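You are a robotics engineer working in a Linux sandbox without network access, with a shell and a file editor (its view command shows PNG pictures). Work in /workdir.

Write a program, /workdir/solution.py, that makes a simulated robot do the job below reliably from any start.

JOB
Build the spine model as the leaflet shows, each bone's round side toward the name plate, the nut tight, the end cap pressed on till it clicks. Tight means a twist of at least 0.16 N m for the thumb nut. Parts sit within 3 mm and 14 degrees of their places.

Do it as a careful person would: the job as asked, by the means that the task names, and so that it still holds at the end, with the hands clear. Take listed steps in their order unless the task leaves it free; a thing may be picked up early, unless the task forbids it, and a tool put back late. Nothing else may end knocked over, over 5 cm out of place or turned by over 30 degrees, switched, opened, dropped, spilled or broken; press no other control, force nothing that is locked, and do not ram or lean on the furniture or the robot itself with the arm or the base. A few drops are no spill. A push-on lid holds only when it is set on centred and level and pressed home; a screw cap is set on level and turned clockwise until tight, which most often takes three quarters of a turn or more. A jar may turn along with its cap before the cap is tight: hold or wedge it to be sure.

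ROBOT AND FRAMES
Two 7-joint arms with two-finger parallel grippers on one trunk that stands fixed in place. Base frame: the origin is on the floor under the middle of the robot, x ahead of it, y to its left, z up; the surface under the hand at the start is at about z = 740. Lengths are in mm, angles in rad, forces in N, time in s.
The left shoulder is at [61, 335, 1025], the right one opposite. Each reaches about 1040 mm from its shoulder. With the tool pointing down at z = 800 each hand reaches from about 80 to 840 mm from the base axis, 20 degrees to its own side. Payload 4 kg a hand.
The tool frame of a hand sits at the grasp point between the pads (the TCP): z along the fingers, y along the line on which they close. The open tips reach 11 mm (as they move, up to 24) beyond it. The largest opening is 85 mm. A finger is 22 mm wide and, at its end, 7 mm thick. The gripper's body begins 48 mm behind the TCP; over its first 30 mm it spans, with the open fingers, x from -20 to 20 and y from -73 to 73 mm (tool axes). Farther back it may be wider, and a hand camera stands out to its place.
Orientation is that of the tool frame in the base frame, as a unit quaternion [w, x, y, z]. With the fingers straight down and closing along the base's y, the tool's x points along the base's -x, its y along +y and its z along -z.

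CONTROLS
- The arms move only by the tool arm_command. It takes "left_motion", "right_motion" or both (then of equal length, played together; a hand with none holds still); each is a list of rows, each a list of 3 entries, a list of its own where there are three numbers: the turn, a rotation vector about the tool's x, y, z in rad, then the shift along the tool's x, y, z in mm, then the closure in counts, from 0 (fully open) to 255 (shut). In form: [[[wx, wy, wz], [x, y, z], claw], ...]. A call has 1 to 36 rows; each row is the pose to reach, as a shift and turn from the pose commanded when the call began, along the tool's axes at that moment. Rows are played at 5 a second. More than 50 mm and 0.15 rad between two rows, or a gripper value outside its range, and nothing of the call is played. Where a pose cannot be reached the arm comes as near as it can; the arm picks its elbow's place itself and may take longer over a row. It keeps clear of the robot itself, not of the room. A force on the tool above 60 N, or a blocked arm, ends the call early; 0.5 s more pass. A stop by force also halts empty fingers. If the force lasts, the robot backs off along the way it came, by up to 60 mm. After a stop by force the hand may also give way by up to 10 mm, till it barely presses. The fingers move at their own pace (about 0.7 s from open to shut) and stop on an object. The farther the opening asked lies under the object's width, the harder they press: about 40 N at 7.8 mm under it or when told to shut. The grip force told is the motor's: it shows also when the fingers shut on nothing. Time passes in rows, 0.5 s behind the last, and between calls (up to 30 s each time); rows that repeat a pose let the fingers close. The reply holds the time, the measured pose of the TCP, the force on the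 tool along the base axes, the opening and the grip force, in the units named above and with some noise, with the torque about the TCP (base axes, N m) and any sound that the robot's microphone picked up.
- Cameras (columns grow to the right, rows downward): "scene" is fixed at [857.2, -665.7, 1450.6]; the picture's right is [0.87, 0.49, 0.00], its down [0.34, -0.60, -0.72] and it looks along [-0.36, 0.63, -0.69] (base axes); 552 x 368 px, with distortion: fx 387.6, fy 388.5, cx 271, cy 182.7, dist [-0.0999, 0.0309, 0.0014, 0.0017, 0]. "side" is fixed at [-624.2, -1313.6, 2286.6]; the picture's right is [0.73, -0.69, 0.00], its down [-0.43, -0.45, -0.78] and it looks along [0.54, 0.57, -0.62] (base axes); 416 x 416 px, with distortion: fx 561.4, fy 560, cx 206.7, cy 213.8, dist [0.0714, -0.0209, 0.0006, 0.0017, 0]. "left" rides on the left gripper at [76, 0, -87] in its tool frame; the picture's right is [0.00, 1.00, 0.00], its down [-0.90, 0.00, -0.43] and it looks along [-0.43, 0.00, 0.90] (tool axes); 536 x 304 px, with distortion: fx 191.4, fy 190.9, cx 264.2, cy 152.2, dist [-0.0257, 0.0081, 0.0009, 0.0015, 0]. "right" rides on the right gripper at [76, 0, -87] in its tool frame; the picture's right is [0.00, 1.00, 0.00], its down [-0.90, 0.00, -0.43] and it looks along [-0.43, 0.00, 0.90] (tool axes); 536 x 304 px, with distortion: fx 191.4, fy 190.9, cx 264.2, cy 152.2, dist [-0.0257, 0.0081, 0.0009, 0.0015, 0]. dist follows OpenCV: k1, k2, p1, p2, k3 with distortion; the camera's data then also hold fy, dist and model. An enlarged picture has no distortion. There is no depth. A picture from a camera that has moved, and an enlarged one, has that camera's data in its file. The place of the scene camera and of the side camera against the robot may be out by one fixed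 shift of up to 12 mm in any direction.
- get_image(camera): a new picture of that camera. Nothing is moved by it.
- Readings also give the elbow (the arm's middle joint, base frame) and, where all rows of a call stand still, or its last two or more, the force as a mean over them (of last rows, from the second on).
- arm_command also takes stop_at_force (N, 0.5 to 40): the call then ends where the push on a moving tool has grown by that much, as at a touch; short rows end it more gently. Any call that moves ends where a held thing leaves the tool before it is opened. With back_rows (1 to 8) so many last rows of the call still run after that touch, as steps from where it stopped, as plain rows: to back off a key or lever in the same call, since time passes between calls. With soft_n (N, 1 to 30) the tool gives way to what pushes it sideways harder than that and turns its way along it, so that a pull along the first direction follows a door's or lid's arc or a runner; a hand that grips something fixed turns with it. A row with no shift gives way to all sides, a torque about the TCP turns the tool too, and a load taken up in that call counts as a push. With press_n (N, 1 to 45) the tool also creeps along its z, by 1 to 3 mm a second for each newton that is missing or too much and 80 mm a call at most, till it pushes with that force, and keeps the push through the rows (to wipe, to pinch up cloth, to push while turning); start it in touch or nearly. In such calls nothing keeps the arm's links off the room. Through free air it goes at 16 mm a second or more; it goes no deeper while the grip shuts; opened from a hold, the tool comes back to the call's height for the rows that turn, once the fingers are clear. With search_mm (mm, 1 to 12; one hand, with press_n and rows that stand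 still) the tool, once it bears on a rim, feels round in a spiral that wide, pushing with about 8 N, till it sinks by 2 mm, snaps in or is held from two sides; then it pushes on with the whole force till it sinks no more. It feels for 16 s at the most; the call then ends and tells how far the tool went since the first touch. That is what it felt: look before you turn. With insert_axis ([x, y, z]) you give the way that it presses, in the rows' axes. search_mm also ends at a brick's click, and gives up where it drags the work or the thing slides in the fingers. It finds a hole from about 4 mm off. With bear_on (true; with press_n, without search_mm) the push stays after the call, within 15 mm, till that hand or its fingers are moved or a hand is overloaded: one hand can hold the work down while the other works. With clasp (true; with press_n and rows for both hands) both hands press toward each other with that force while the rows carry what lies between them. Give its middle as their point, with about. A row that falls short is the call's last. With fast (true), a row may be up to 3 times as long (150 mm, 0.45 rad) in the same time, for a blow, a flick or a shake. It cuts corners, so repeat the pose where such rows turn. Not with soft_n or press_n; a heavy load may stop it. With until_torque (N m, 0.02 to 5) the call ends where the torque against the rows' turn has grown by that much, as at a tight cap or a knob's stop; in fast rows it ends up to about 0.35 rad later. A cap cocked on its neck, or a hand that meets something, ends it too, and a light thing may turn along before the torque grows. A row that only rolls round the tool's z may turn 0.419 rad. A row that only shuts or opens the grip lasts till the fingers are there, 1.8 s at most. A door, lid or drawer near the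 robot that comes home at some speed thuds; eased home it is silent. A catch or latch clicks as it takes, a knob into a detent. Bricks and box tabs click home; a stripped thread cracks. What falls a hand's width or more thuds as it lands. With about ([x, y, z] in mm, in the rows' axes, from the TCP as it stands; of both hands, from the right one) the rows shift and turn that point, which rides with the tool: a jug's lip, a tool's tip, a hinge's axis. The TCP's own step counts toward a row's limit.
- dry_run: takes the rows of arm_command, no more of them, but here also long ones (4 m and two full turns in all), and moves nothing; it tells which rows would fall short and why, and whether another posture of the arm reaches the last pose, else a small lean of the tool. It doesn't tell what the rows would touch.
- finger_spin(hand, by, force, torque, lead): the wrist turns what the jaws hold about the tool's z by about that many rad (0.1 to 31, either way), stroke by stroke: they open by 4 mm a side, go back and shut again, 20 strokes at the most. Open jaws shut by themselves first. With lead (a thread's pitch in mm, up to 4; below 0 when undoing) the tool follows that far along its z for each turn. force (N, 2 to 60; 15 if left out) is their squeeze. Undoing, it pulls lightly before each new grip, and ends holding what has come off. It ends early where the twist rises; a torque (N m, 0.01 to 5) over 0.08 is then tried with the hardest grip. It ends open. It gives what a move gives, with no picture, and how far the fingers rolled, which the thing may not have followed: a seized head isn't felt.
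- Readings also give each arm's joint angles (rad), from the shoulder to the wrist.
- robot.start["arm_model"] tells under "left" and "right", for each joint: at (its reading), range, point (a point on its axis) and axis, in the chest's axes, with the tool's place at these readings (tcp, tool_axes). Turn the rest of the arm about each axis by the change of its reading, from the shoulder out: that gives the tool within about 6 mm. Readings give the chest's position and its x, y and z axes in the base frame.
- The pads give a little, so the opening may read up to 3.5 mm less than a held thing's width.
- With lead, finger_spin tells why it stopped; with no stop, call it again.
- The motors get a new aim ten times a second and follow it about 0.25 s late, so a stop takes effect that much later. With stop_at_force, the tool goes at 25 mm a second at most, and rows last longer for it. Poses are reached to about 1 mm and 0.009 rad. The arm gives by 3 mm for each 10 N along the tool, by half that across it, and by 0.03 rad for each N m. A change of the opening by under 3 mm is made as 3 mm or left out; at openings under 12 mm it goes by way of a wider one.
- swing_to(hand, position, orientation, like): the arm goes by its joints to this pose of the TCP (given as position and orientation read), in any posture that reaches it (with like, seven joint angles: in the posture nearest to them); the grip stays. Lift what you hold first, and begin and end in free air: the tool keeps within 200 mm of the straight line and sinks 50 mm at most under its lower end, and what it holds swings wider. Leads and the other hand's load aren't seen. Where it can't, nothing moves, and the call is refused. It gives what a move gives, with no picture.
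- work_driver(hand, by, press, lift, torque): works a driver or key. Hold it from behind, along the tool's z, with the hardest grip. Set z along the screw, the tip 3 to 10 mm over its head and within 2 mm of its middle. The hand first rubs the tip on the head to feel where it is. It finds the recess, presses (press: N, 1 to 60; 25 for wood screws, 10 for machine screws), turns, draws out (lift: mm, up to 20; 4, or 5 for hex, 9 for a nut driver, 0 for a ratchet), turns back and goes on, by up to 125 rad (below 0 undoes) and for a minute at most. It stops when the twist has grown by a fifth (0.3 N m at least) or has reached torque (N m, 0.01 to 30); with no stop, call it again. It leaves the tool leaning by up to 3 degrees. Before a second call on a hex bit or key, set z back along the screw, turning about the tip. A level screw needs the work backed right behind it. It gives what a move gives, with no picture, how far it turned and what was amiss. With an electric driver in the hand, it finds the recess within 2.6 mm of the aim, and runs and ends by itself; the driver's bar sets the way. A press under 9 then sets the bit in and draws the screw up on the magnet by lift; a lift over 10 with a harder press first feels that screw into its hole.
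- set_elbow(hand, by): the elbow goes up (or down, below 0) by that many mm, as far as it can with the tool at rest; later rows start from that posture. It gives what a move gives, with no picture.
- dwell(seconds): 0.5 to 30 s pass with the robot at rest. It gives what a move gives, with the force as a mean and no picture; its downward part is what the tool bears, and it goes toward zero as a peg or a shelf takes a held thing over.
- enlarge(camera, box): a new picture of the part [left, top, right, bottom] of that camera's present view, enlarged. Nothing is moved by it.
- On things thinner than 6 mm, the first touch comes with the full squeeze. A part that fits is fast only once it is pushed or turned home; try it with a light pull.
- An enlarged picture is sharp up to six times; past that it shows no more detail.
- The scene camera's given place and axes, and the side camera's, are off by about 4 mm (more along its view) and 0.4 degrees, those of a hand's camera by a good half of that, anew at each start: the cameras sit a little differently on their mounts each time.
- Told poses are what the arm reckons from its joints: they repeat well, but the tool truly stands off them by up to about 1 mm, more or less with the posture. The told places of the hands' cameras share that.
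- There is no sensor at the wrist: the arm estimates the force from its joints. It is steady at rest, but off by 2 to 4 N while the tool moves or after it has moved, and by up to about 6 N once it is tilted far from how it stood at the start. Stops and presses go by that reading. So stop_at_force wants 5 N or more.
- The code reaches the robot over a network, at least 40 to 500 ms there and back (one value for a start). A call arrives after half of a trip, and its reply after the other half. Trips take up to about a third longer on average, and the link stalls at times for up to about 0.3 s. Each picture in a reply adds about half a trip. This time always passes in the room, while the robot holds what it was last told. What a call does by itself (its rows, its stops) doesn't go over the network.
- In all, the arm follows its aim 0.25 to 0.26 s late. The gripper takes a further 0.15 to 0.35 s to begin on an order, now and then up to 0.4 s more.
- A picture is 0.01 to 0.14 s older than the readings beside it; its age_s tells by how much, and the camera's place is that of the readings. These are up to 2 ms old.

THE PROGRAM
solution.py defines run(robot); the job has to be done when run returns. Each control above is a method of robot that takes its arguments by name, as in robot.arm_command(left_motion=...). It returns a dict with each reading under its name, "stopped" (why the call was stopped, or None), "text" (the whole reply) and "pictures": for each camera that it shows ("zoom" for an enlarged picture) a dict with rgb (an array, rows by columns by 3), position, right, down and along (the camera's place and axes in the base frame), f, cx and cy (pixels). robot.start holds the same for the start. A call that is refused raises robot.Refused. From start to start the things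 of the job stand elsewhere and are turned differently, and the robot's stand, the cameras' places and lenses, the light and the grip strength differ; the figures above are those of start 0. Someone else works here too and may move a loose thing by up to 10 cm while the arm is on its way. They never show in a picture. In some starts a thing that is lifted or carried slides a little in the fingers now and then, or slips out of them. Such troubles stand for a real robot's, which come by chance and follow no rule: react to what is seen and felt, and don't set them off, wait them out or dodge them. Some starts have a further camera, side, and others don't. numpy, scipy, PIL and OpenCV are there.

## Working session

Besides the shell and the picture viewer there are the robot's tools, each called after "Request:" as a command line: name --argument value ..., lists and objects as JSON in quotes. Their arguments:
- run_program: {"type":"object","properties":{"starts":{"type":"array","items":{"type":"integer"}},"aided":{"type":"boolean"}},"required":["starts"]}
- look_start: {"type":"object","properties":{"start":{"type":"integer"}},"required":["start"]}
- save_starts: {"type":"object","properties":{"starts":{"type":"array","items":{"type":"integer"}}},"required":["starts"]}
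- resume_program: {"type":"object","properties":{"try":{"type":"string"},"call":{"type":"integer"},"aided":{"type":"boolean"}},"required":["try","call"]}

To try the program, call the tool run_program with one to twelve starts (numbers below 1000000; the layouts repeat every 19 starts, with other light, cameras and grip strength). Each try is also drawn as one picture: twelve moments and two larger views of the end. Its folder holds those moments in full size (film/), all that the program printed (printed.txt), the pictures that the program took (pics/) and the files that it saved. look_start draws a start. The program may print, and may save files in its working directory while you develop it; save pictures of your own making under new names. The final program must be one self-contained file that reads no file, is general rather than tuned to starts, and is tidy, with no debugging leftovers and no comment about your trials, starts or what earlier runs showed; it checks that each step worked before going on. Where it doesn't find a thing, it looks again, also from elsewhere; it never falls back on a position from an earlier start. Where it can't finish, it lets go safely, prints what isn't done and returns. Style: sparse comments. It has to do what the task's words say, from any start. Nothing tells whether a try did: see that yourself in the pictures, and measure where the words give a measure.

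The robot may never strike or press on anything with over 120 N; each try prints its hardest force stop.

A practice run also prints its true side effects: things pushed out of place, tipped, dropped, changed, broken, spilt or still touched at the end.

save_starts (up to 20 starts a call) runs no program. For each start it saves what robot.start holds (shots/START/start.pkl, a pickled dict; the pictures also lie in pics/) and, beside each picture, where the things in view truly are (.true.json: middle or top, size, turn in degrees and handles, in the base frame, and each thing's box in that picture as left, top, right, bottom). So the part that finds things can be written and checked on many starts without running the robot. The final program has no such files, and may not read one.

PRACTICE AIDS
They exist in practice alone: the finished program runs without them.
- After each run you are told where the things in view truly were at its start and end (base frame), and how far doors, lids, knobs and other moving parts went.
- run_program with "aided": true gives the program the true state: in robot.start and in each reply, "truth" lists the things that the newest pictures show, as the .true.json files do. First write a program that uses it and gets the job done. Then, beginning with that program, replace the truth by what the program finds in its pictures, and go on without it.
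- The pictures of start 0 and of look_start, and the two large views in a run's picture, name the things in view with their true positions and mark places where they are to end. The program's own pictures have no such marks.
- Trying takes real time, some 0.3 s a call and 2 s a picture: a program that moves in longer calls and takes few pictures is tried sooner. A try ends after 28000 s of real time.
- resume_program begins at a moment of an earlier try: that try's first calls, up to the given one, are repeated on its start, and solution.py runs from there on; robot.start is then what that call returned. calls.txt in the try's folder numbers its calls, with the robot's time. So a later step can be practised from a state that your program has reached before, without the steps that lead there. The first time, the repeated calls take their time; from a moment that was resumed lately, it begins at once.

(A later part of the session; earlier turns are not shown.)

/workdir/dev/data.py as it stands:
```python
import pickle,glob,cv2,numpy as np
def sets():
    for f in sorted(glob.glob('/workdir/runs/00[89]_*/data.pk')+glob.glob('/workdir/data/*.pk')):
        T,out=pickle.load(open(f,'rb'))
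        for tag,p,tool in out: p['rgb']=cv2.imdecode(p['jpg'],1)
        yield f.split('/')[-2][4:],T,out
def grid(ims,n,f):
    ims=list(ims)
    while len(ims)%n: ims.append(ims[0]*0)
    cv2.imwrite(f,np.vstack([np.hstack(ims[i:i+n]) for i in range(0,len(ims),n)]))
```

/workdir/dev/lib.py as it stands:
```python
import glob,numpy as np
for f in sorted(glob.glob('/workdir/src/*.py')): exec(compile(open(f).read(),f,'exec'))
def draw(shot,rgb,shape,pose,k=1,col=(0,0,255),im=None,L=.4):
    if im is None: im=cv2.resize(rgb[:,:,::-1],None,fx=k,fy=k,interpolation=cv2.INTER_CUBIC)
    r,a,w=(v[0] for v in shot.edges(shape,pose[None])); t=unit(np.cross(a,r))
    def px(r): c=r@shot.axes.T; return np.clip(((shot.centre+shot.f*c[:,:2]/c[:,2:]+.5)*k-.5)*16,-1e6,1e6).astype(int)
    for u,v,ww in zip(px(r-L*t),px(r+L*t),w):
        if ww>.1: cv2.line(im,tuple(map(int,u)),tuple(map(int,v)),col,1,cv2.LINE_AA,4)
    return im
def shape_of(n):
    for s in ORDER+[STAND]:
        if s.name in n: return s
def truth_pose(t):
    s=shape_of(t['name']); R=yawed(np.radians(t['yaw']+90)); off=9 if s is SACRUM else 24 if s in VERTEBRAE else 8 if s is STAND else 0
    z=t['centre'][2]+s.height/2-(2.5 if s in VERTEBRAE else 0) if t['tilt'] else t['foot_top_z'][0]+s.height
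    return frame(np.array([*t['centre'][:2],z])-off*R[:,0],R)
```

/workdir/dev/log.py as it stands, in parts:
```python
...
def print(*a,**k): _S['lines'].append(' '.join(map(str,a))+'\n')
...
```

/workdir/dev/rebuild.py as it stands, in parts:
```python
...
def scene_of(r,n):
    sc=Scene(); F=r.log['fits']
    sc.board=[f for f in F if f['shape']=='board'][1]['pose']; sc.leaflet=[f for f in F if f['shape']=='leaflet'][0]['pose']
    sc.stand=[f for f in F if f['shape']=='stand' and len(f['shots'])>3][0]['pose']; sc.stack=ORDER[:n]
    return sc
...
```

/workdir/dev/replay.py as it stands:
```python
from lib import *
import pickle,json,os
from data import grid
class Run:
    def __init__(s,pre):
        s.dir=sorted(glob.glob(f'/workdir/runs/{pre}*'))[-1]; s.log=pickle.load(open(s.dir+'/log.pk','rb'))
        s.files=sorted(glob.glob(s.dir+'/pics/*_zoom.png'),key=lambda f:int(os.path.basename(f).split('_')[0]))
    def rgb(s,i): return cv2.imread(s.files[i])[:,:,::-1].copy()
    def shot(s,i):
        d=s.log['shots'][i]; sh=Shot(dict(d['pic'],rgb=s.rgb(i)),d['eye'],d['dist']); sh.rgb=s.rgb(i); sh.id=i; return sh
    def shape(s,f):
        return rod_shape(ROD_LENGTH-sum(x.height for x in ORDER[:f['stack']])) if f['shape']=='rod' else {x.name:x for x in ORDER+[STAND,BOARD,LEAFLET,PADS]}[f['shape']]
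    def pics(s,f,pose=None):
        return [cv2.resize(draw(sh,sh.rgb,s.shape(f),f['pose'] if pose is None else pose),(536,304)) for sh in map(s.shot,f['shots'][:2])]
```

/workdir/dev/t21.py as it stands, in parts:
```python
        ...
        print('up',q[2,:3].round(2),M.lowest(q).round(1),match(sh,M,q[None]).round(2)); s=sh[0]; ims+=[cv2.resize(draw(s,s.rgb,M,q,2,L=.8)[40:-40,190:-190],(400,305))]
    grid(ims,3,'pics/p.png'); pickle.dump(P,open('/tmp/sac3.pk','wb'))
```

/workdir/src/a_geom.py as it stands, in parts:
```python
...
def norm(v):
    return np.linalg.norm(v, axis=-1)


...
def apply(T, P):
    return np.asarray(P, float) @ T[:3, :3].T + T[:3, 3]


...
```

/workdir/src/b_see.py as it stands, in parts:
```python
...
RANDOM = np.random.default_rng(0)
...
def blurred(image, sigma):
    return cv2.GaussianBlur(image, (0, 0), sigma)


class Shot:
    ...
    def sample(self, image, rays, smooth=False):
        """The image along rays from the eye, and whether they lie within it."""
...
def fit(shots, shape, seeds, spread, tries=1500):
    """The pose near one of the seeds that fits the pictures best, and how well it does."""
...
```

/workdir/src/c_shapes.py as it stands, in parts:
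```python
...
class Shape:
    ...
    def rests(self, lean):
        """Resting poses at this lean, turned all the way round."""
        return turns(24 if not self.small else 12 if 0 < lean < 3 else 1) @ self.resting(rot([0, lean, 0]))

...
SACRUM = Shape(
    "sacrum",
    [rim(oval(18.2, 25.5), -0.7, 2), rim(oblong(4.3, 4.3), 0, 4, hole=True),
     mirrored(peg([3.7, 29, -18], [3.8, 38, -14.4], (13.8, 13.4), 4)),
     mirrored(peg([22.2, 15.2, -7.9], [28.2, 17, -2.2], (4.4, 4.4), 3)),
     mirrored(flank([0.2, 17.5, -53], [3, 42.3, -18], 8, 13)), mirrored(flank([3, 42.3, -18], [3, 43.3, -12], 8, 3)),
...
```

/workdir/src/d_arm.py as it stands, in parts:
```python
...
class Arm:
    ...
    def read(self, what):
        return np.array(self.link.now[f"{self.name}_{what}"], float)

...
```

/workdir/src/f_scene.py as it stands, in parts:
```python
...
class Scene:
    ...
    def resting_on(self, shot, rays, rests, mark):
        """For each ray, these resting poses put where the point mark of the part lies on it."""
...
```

Request:
run_program --starts '[67,13]'

```text
start 67: the program ran to its end; ended at 1317 s after 697 calls; force stops 0; side effects: none; picture: runs/034_start67/film.png
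truly, at the start (base frame, mm): sacrum middle [726.0, -254.0, 780.0], turned -1.0 degrees; spinal disc middle [596.0, 1.0, 753.0], turned -78.0 degrees; red-tipped vertebra middle [728.0, 25.0, 764.0], turned -96.0 degrees; spinal disc middle [602.0, -372.0, 753.0], turned 179.0 degrees; yellow-tipped vertebra middle [783.0, -429.0, 764.0], turned 98.0 degrees; spinal disc middle [534.0, -453.0, 753.0], turned -1.0 degrees; green-tipped vertebra middle [418.0, 48.0, 755.0], turned 100.0 degrees; spinal disc middle [495.0, -109.0, 750.0], turned -169.0 degrees; blue-tipped vertebra middle [605.0, 104.0, 764.0], turned 14.0 degrees; spinal disc middle [627.0, -531.0, 744.0], turned 91.0 degrees; purple-tipped vertebra middle [753.0, 172.0, 764.0], turned 81.0 degrees; spinal disc middle [615.0, -432.0, 753.0], turned -90.0 degrees; steel collar middle [745.0, -71.0, 753.0], turned 90.0 degrees; thumb nut middle [727.0, -129.0, 755.0], turned 111.0 degrees; spine stand middle [610.0, -133.0, 892.0], turned -90.0 degrees; spine board middle [660.0, -133.0, 750.0], turned -90.0 degrees
truly, at the end (base frame, mm): sacrum middle [639.0, -308.0, 774.0], turned 57.0 degrees; spinal disc middle [596.0, 1.0, 753.0], turned -78.0 degrees; red-tipped vertebra middle [728.0, 25.0, 764.0], turned -96.0 degrees; spinal disc middle [602.0, -372.0, 753.0], turned 179.0 degrees; yellow-tipped vertebra middle [783.0, -429.0, 764.0], turned 98.0 degrees; spinal disc middle [534.0, -453.0, 753.0], turned 0.0 degrees; green-tipped vertebra middle [418.0, 48.0, 755.0], turned 100.0 degrees; spinal disc middle [495.0, -109.0, 750.0], turned -169.0 degrees; blue-tipped vertebra middle [605.0, 104.0, 764.0], turned 14.0 degrees; spinal disc middle [627.0, -531.0, 744.0], turned 91.0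 degrees; purple-tipped vertebra middle [753.0, 172.0, 764.0], turned 81.0 degrees; spinal disc middle [615.0, -432.0, 753.0], turned -90.0 degrees; steel collar middle [745.0, -71.0, 753.0], turned 90.0 degrees; thumb nut middle [727.0, -129.0, 755.0], turned 111.0 degrees
no plan thumb nut
no plan thumb nut
no plan thumb nut
no plan end cap
laid sacrum (88 -151 21) 60
setup ends at call 86
calls 697 cpu 678 troubles 13 | The end cap has not clicked.

start 13: the program ran to its end; ended at 1549 s after 818 calls; force stops 0; side effects: none; picture: runs/034_start13/film.png
truly, at the start (base frame, mm): sacrum middle [740.0, -256.0, 780.0], turned 114.0 degrees; spinal disc middle [416.0, -139.0, 744.0], turned 123.0 degrees; red-tipped vertebra middle [639.0, 59.0, 764.0], turned -86.0 degrees; spinal disc middle [495.0, -350.0, 753.0], turned -97.0 degrees; yellow-tipped vertebra middle [754.0, -415.0, 764.0], turned -125.0 degrees; spinal disc middle [458.0, -468.0, 753.0], turned 20.0 degrees; green-tipped vertebra middle [485.0, 149.0, 764.0], turned 169.0 degrees; spinal disc middle [605.0, -262.0, 753.0], turned 103.0 degrees; blue-tipped vertebra middle [455.0, 19.0, 762.0], turned -101.0 degrees; spinal disc middle [565.0, -350.0, 753.0], turned -81.0 degrees; purple-tipped vertebra middle [738.0, 64.0, 764.0], turned 177.0 degrees; spinal disc middle [524.0, -451.0, 753.0], turned -5.0 degrees; steel collar middle [659.0, -254.0, 753.0], turned -97.0 degrees; thumb nut middle [757.0, -139.0, 755.0], turned -30.0 degrees; end cap middle [759.0, -90.0, 757.0], turned -141.0 degrees; spine stand middle [560.0, -133.0, 892.0], turned -90.0 degrees
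truly, at the end (base frame, mm): sacrum middle [559.0, -133.0, 794.0], turned -90.0 degrees; spinal disc middle [552.0, -133.0, 827.0], turned 89.0 degrees; red-tipped vertebra middle [575.0, -133.0, 847.0], turned -90.0 degrees; spinal disc middle [552.0, -133.0, 861.0], turned -90.0 degrees; yellow-tipped vertebra middle [576.0, -133.0, 881.0], turned -90.0 degrees; spinal disc middle [552.0, -133.0, 997.0], turned -90.0 degrees; green-tipped vertebra middle [576.0, -133.0, 915.0], turned -90.0 degrees; spinal disc middle [552.0, -133.0, 929.0], turned 90.0 degrees; blue-tipped vertebra middle [575.0, -133.0, 949.0], turned -90.0 degrees; spinal disc middle [552.0, -133.0, 895.0], turned -90.0 degrees; purple-tipped vertebra middle [576.0, -133.0, 982.0], turned -90.0 degrees; spinal disc middle [552.0, -133.0, 963.0], turned 90.0 degrees; steel collar middle [552.0, -133.0, 1006.0], turned -95.0 degrees; thumb nut middle [552.0, -133.0, 1018.0], turned -21.0 degrees; end cap middle [552.0, -133.0, 1035.0], turned -111.0 degrees
no plan thumb nut
no plan thumb nut
no plan thumb nut
no plan end cap
laid sacrum (107 -208 21) 60
setup ends at call 82
calls 818 cpu 281 troubles 2 | The spine model is built.
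```

```bash
cd /workdir && sed -n '/SETUP DONE/,$p' runs/034_start67/log.txt | grep -v "genexpr\|search\|find_\|calibr" | cut -c1-130 | head -60; echo; sed -n '/SETUP DONE/,$p' runs/034_start13/log.txt | grep -v "genexpr\|search\|find_\|calibr" | cut -c1-130 | head -30
```

```text
[150|86] SETUP DONE
[188|125] SURVEY #53 stand (601.2 -132.5 763) (-0.5) gre(417 48) blu(605 105) dis(534 -452) dis(494 -107) dis(615 -431) dis(602 -3
[230|133] PICK sacrum right pitch 90 w 59.5 at (736.1 -310.2 770.3) lean 71 ASIDE
[241|138]   pick sacrum 0.26/0.47 d (0.3 0.5 -0.1) (0 0 -1) # 55
[245|140]   held 60.9 35.0
[250|145] STOP swing_to stopped (right hand): the held thing left the tool; the commanded pose is now the measured one
Trouble: the right arm did not arrive (stopped (right hand): the held thing left the tool; the commanded pose is now the measured 
The sacrum slipped out of the fingers.
[297|185] SURVEY #76 stand (601.9 -131.8 763) (-0.7) gre(417 49) dis(498 -105) dis(535 -452) dis(595 1) red(728 26) dis(602 -371) 
[338|192] PICK sacrum right pitch 90 w 59.5 at (722.6 -196.1 770.4) lean 73 ASIDE
[350|197]   pick sacrum 0.50/0.56 d (-0.3 -0.2 0.1) (0 0 1) # 78
[353|199]   held 60.9 34.7
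[360|202]   touch (0.4 -0.9 5) (0.9 0.5 1)
[368|211] PICK sacrum right pitch 90 w 59.5 at (665.6 -282.2 769.8) lean 73 ASIDE
[384|217]   pick sacrum 0.31/0.49 d (0.9 -0.8 0.2) (0 0 2) # 81
[387|219]   held 60.0 36.0
[418|236] PICK sacrum right pitch 95 w 42.5 at (646.3 -304.2 795.5) lean 94 ASIDE
[436|243]   pick sacrum 0.15/0.32 d (0.8 5.6 -0.3) (0 0 -1) # 84
Trouble: the sacrum is not between the fingers.
[443|250] PICK sacrum right pitch 73 w 42.5 at (640.2 -306.6 778.1) lean 88 ASIDE
[472|263]   pick sacrum 0.18/0.38 d (1.7 -2.6 -0.6) (0 0 -2) # 87
Trouble: the sacrum is not between the fingers.
[479|270] PICK sacrum right pitch 79 w 42.5 at (642 -309.4 783) lean 94 ASIDE
[491|275]   pick sacrum 0.21/0.46 d (1.7 -1 0) (0 0 -1) # 90
Trouble: the fingers did not close properly on the sacrum.
[545|319] SURVEY #111 stand (600.8 -132.1 763) (-0.4) gre(417 49) blu(605 104) red(728 26) dis(534 -453) dis(493 -106) dis(615 -43
Trouble: the sacrum is not where it was seen.
[626|362] SURVEY #133 stand (600.1 -132.1 763) (-0.1) blu(605 104) gre(417 48) red(728 26) dis(533 -453) dis(495 -110) dis(595 2) 
Trouble: the sacrum is not where it was seen.
[728|412] SURVEY #155 stand (600.6 -131.9 763) (-0.1) blu(605 104) gre(418 48) red(728 26) dis(494 -105) dis(534 -452) dis(615 -43
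Trouble: the sacrum is not where it was seen.
[834|463] SURVEY #177 stand (605.3 -132 763) (-0.1) red(728 25) dis(501 -106) dis(539 -453) blu(605 105) dis(598 2) gre(417 49) di
Trouble: the sacrum is not where it was seen.
[930|510] SURVEY #199 stand (603.5 -131.7 763) (-0.1) gre(417 49) dis(497 -105) dis(598 3) dis(539 -453) blu(605 105) dis(620 -432
Trouble: the sacrum is not where it was seen.
[999|550] SURVEY #221 stand (599.9 -132.3 763) (-0.1) blu(605 104) gre(417 49) red(728 26) dis(496 -104) dis(534 -453) dis(601 -37
Trouble: the sacrum is not where it was seen.
[1102|600] SURVEY #243 stand (601.6 -132.5 763) (-0.6) blu(605 104) red(728 25) gre(417 48) dis(614 -432) dis(534 -453) dis(601 -3
Trouble: the sacrum is not where it was seen.
[1189|644] SURVEY #265 stand (600.9 -131.7 763) (-0.3) gre(417 49) dis(494 -108) red(728 26) dis(535 -452) dis(595 1) dis(615 -431
Trouble: the sacrum is not where it was seen.
[1266|687] SURVEY #287 stand (600.3 -132.4 763) (-0.2) gre(417 49) blu(605 104) dis(494 -107) dis(594 2) dis(615 -431) dis(534 -45
Trouble: the sacrum is not where it was seen.
Not on the rod: sacrum, disc, red-tipped vertebra, disc, yellow-tipped vertebra, disc, green-tipped vertebra, disc, blue-tipped ve
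The thumb nut is not tight.
The end cap has not clicked.

[140|82] SETUP DONE
[178|120] SURVEY #53 stand (552.5 -134.8 763) (-0.6) blu(457 19) gre(485 151) pur(739 66) dis(495 -351) dis(565 -352) dis(416 -141
[216|126] PICK sacrum right pitch 90 w 59.5 at (629.5 -297.2 770.9) lean 74 ASIDE
[227|131]   pick sacrum 0.44/0.55 d (0.3 0.4 0.1) (0 0 0) # 55
[230|133]   held 60.4 41.2
[238|136]   touch (1.1 -0.2 5.1) (-2.1 0.9 2.2)
[246|145] PICK sacrum right pitch 90 w 59.5 at (664.8 -337.8 769.5) lean 72 ASIDE
[260|151]   pick sacrum 0.31/0.50 d (1.3 -0.4 0.1) (0 0 0) # 58
[263|153]   held 60.8 36.7
Trouble: the sacrum is not where it was seen.
[330|206] SURVEY #81 stand (552.4 -135.1 763) (-0.4) gre(485 149) blu(457 20) pur(738 66) red(639 60) dis(495 -351) dis(462 -472) 
[368|212] PICK sacrum right pitch 38 w 42.5 at (626.2 -322.8 782.3) lean 90 ASIDE
[380|217]   pick sacrum 0.28/0.51 d (0.2 -0.8 0.2) (0 0 1) # 83
[382|219] STOP arm_command stopped in row 2 (right hand): the held thing left the tool; the commanded pose is now the measured one
Trouble: the right hand was stopped (stopped in row 2 (right hand): the held thing left the tool; the commanded pose is now the me
The sacrum slipped out of the fingers.
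[444|265] SURVEY #104 stand (552.7 -135.1 763) (-0.2) blu(456 20) gre(484 151) pur(738 66) red(639 59) yel(754 -417) dis(495 -351)
[485|272] PICK sacrum right pitch 57 w 42.5 at (625.5 -321.9 779.8) lean 102 ASIDE
[498|277]   pick sacrum 0.23/0.53 d (0.2 -0.1 -0.1) (0 0 1) # 106
[501|279]   held 42.8 32.6
[515|284]   touch (0.3 0 5.7) (-5.8 0.5 3.6)
[533|296]   measure sacrum 0.56/0.60 d (1.2 0.8 0) (0 0 1) # 107
[533|296] PICK sacrum right pitch 45 w 29.6 at (676.1 -345 778.7) lean 0 
[546|301]   pick sacrum 0.55/0.63 d (-0.4 -0.4 -0.2) (0 0 2) # 109
[549|303]   held 29.6 32.7
[562|312]   in_hand sacrum 0.63/0.70 d (-0.7 1 -0.1) (0 0 0) # 112
[562|312]   in_hand sacrum 0.62/0.70 d (-0.6 1.3 -0.5) (0 1 0) # 112
[580|317]   touch (-0.1 0.2 4.2) (-5.6 0.4 1.2)
[580|317]   lowered True (-0.1 0.2 0.2) F (-5.6 0.4 1.2) w 29.6 rod (551.6 -132.9)
[584|321]   mount sacrum 0.39/0.52 d (-0.4 0.2 0.1) (0 0 0) # 113
```

```bash
cd /workdir && export OMP_NUM_THREADS=1 OPENBLAS_NUM_THREADS=1; cat > dev/show.py <<'EOF'
from replay import *
import sys
r=Run(sys.argv[1]); ims=[]
for i in map(int,sys.argv[2:]):
    F=[f for f in r.log['fits'] if i in f['shots'] and len(f['shots'])<4]; sh=r.shot(i)
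    if F: f=max(F,key=lambda f:f['score']+f['snug']); im=draw(sh,sh.rgb,r.shape(f),f['pose'],L=.8); t=f"{i} {f['who'][:7]} {f['score']:.2f}/{f['snug']:.2f} {f['pose'][2,:3].round(1)}"
    else: im=sh.rgb[:,:,::-1].copy(); t=str(i)
    im=cv2.resize(im,(536,304))[:,60:-60].copy(); cv2.putText(im,t,(4,16),0,.5,(255,0,0),2); ims.append(im)
grid(ims,3,'pics/p.png')
EOF
dev/py dev/show.py 034_start67 79 81 82 83 84 85 90 111 133
```

```text
(no output)
```

View /workdir/pics/p.png

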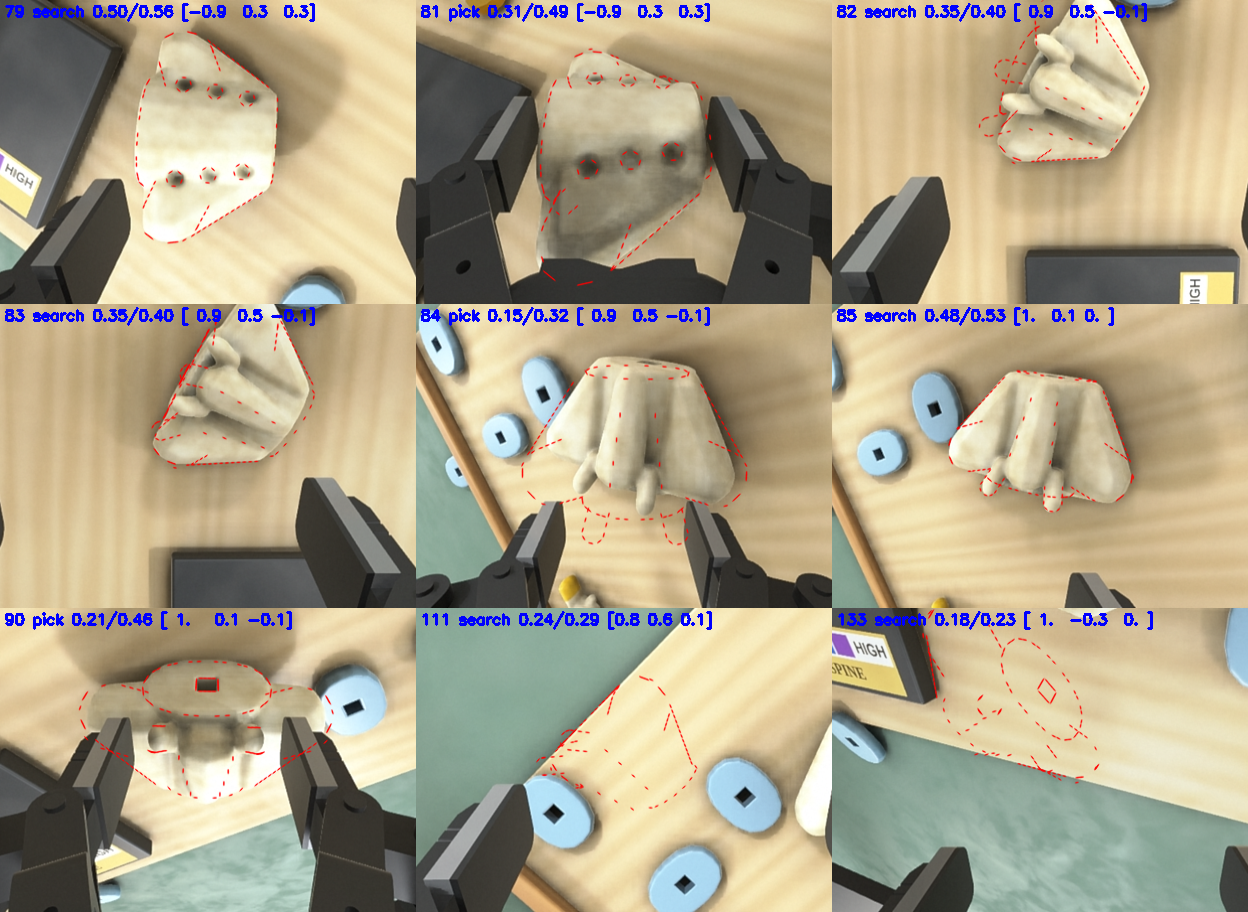

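```bash
cd /workdir && export OMP_NUM_THREADS=1 OPENBLAS_NUM_THREADS=1; cat > dev/t24.py <<'EOF'
from rebuild import *
CASES=[('034_start67',53,(736,-310,770)),('034_start67',76,(722,-196,770))]+[('034_start67',k,(639,-308,776)) for k in(111,133,155,177)]+[('034_start13',53,(629,-297,771)),('034_start13',81,(626,-322,778)),('032_start74',None,(790,-245,768)),('032_start63',None,(292,-162,761))]
def near(pre,k):
    r=Run(pre); k=k or len(r.log['shots']); return r,[r.shot(i) for j,i in enumerate(range(k-20,k)) if j%5]
def clutter(s,shape,size,tol):
    like=np.exp(-0.5*norm((s.colours-shape.colours[0])/tol)**2)
    g=s.grain*blurred(like,2*s.scale)[...,None]
    return blurred(norm(g),size*s.scale)-norm(blurred(g,size*s.scale))
if __name__=='__main__':
  D=[(near(p,k)[1],np.array(c,float)) for p,k,c in CASES]; ims=[]
  for size,tol in ((18,(.5,.2,.25)),(24,(.5,.2,.25)),(18,(.8,.15,.2)),(18,(9,9,9))):
    out=[]
    for shots,c in D:
        o=[]
        for s in shots:
            if not s.sample(s.colours,(c+np.array([[30,30,0],[-30,-30,0],[30,-30,0],[-30,30,0]])-s.eye).astype(np.float32))[1].all(): continue
            im=clutter(s,SACRUM,size,tol); w=np.ones((int(50*s.scale)|1,)*2); v,u=np.nonzero(im==cv2.dilate(im,w)); order=np.argsort(-im[v,u])[:8]
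            rays=np.c_[(np.c_[u,v][order]-s.centre)/s.f,np.ones(len(order))]@s.axes; rays/=-rays[:,2:]
            d=norm(s.eye+rays*(s.eye[2]-c[2])-c); o.append(f'{d.argmin()}:{d.min():.0f}')
            if size==24 and len(o)==1 and len(ims)<12: ims+=[s.rgb[:,:,::-1],cv2.cvtColor(np.uint8(np.clip(im*1200,0,255)),cv2.COLOR_GRAY2BGR)]
        out.append(','.join(o))
    print(size,tol,' | '.join(out))
  grid([cv2.resize(i,(335,190)) for i in ims],4,'pics/p.png')
EOF
dev/py dev/t24.py
```

```text
18 (0.5, 0.2, 0.25) 2:29,2:28 | 1:13 | 2:26,1:28 | 2:25 | 1:26,1:23,2:23 | 1:33,2:32 | 0:9,1:8 | 0:18,0:20,0:22,0:23 | 0:20 | 0:9
24 (0.5, 0.2, 0.25) 2:16,0:16 | 1:9 | 0:31,2:33 | 2:26 | 1:31,0:25,0:25 | 0:34,1:33 | 0:14,1:14 | 0:14,0:14,0:32,0:33 | 0:22 | 0:9
18 (0.8, 0.15, 0.2) 2:26,1:28 | 1:12 | 2:26,1:29 | 2:26 | 1:26,1:23,2:23 | 1:32,1:32 | 0:9,1:9 | 0:18,0:19,0:23,0:24 | 0:19 | 0:9
18 (9, 9, 9) 5:30,4:29 | 3:47 | 5:25,4:27 | 6:24 | 4:25,6:22,4:22 | 4:32,2:31 | 5:10,5:61 | 0:43,1:45,1:20,3:22 | 0:32 | 2:29
```

View /workdir/pics/p.png

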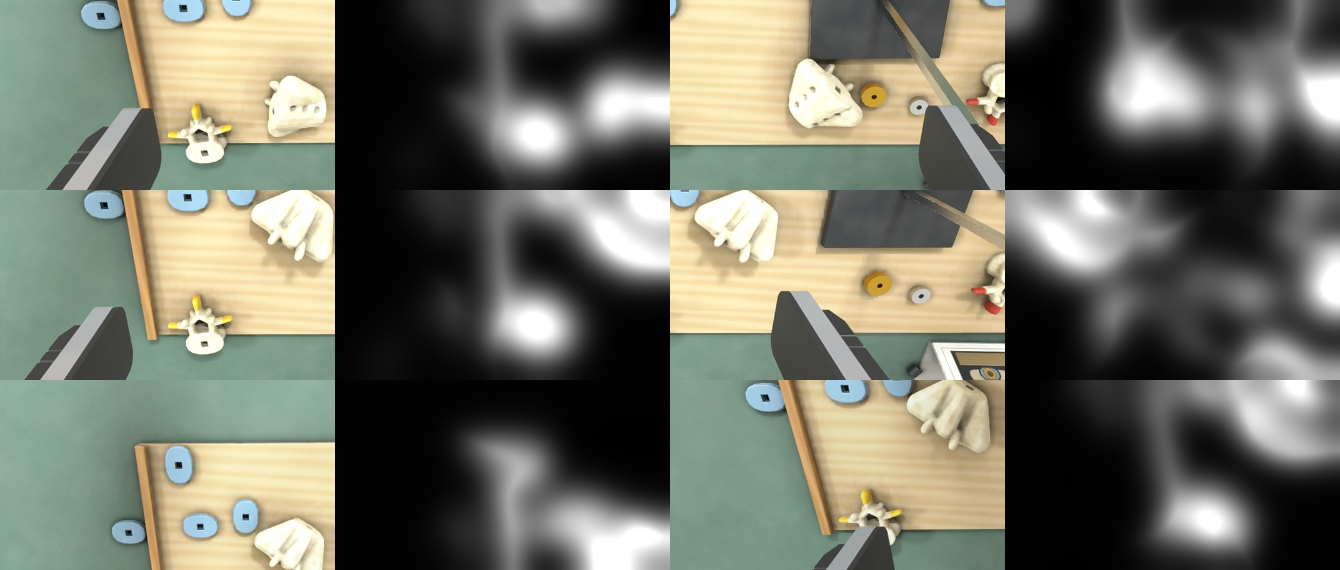

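```bash
cd /workdir && export OMP_NUM_THREADS=1 OPENBLAS_NUM_THREADS=1; cat > dev/t25.py <<'EOF'
import sys; sys.path.insert(0,'dev')
exec(open('dev/t24.py').read().split("if __name__")[0])
import copy,time
D=[(*near(p,k),np.array(c,float)) for p,k,c in CASES]
for blur,n in eval(sys.argv[1]):
    out=[]; t0=time.time()
    for r,shots,c in D:
        o=[]; sc=scene_of(r,0)
        for s in shots:
            if not s.sample(s.colours,(c+np.array([[30,30,0],[-30,-30,0],[30,-30,0],[-30,30,0]])-s.eye).astype(np.float32))[1].all(): continue
            im=clutter(s,SACRUM,20,(.5,.2,.25)).ravel().astype(float)**3; v,u=np.divmod(RANDOM.choice(len(im),n,p=im/im.sum()),s.grain.shape[1])
            rays=np.c_[(np.c_[u,v]-s.centre)/s.f,np.ones(n)]@s.axes; rays/=-rays[:,2:]
            co=copy.copy(s)
            if blur: co.grain=blurred(s.grain,blur*s.scale)
            F=[]
            for lean in SACRUM.leans[1:]:
                seeds=sc.resting_on(s,rays,SACRUM.rests(lean),[0,0,-30])
                rough=fit([co],SACRUM,seeds,[6,6,0,.12,.12,.12],2000); F.append(fit([s],SACRUM,rough.pose,[3,3,1,.12,.12,.08],1000))
            f=max(F,key=lambda f:f.score); o.append(f"{norm(apply(f.pose,SACRUM.middle)-c):.0f}({f.score*100:.0f})")
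        out.append(','.join(o))
    print(blur,n,' | '.join(out),round(time.time()-t0))
EOF
(dev/py dev/t25.py "[(0,300),(2.5,300)]" &  dev/py dev/t25.py "[(1.5,300),(4,300)]"; wait)
```

```text
1.5 300 4(35),3(36) | 2(45) | 2(43),2(43) | 3(48) | 2(27),3(39),3(45) | 4(44),4(40) | 3(41),3(50) | 1(46),1(43),4(29),352(40) | 1(47) | 2(47) 32
4 300 3(34),3(36) | 2(45) | 2(42),372(32) | 3(49) | 3(27),3(39),376(31) | 3(44),4(40) | 2(41),3(49) | 1(45),1(43),4(29),354(38) | 1(46) | 2(47) 30
0 300 3(35),3(36) | 2(45) | 2(42),3(43) | 299(27) | 3(27),3(39),3(46) | 4(45),4(40) | 2(41),3(50) | 2(45),1(43),4(29),352(40) | 1(46) | 2(47) 33
2.5 300 3(34),3(37) | 2(45) | 3(42),3(43) | 3(49) | 2(27),3(39),3(46) | 4(44),4(40) | 2(41),3(50) | 1(45),1(43),4(29),2(31) | 1(46) | 2(47) 32
```

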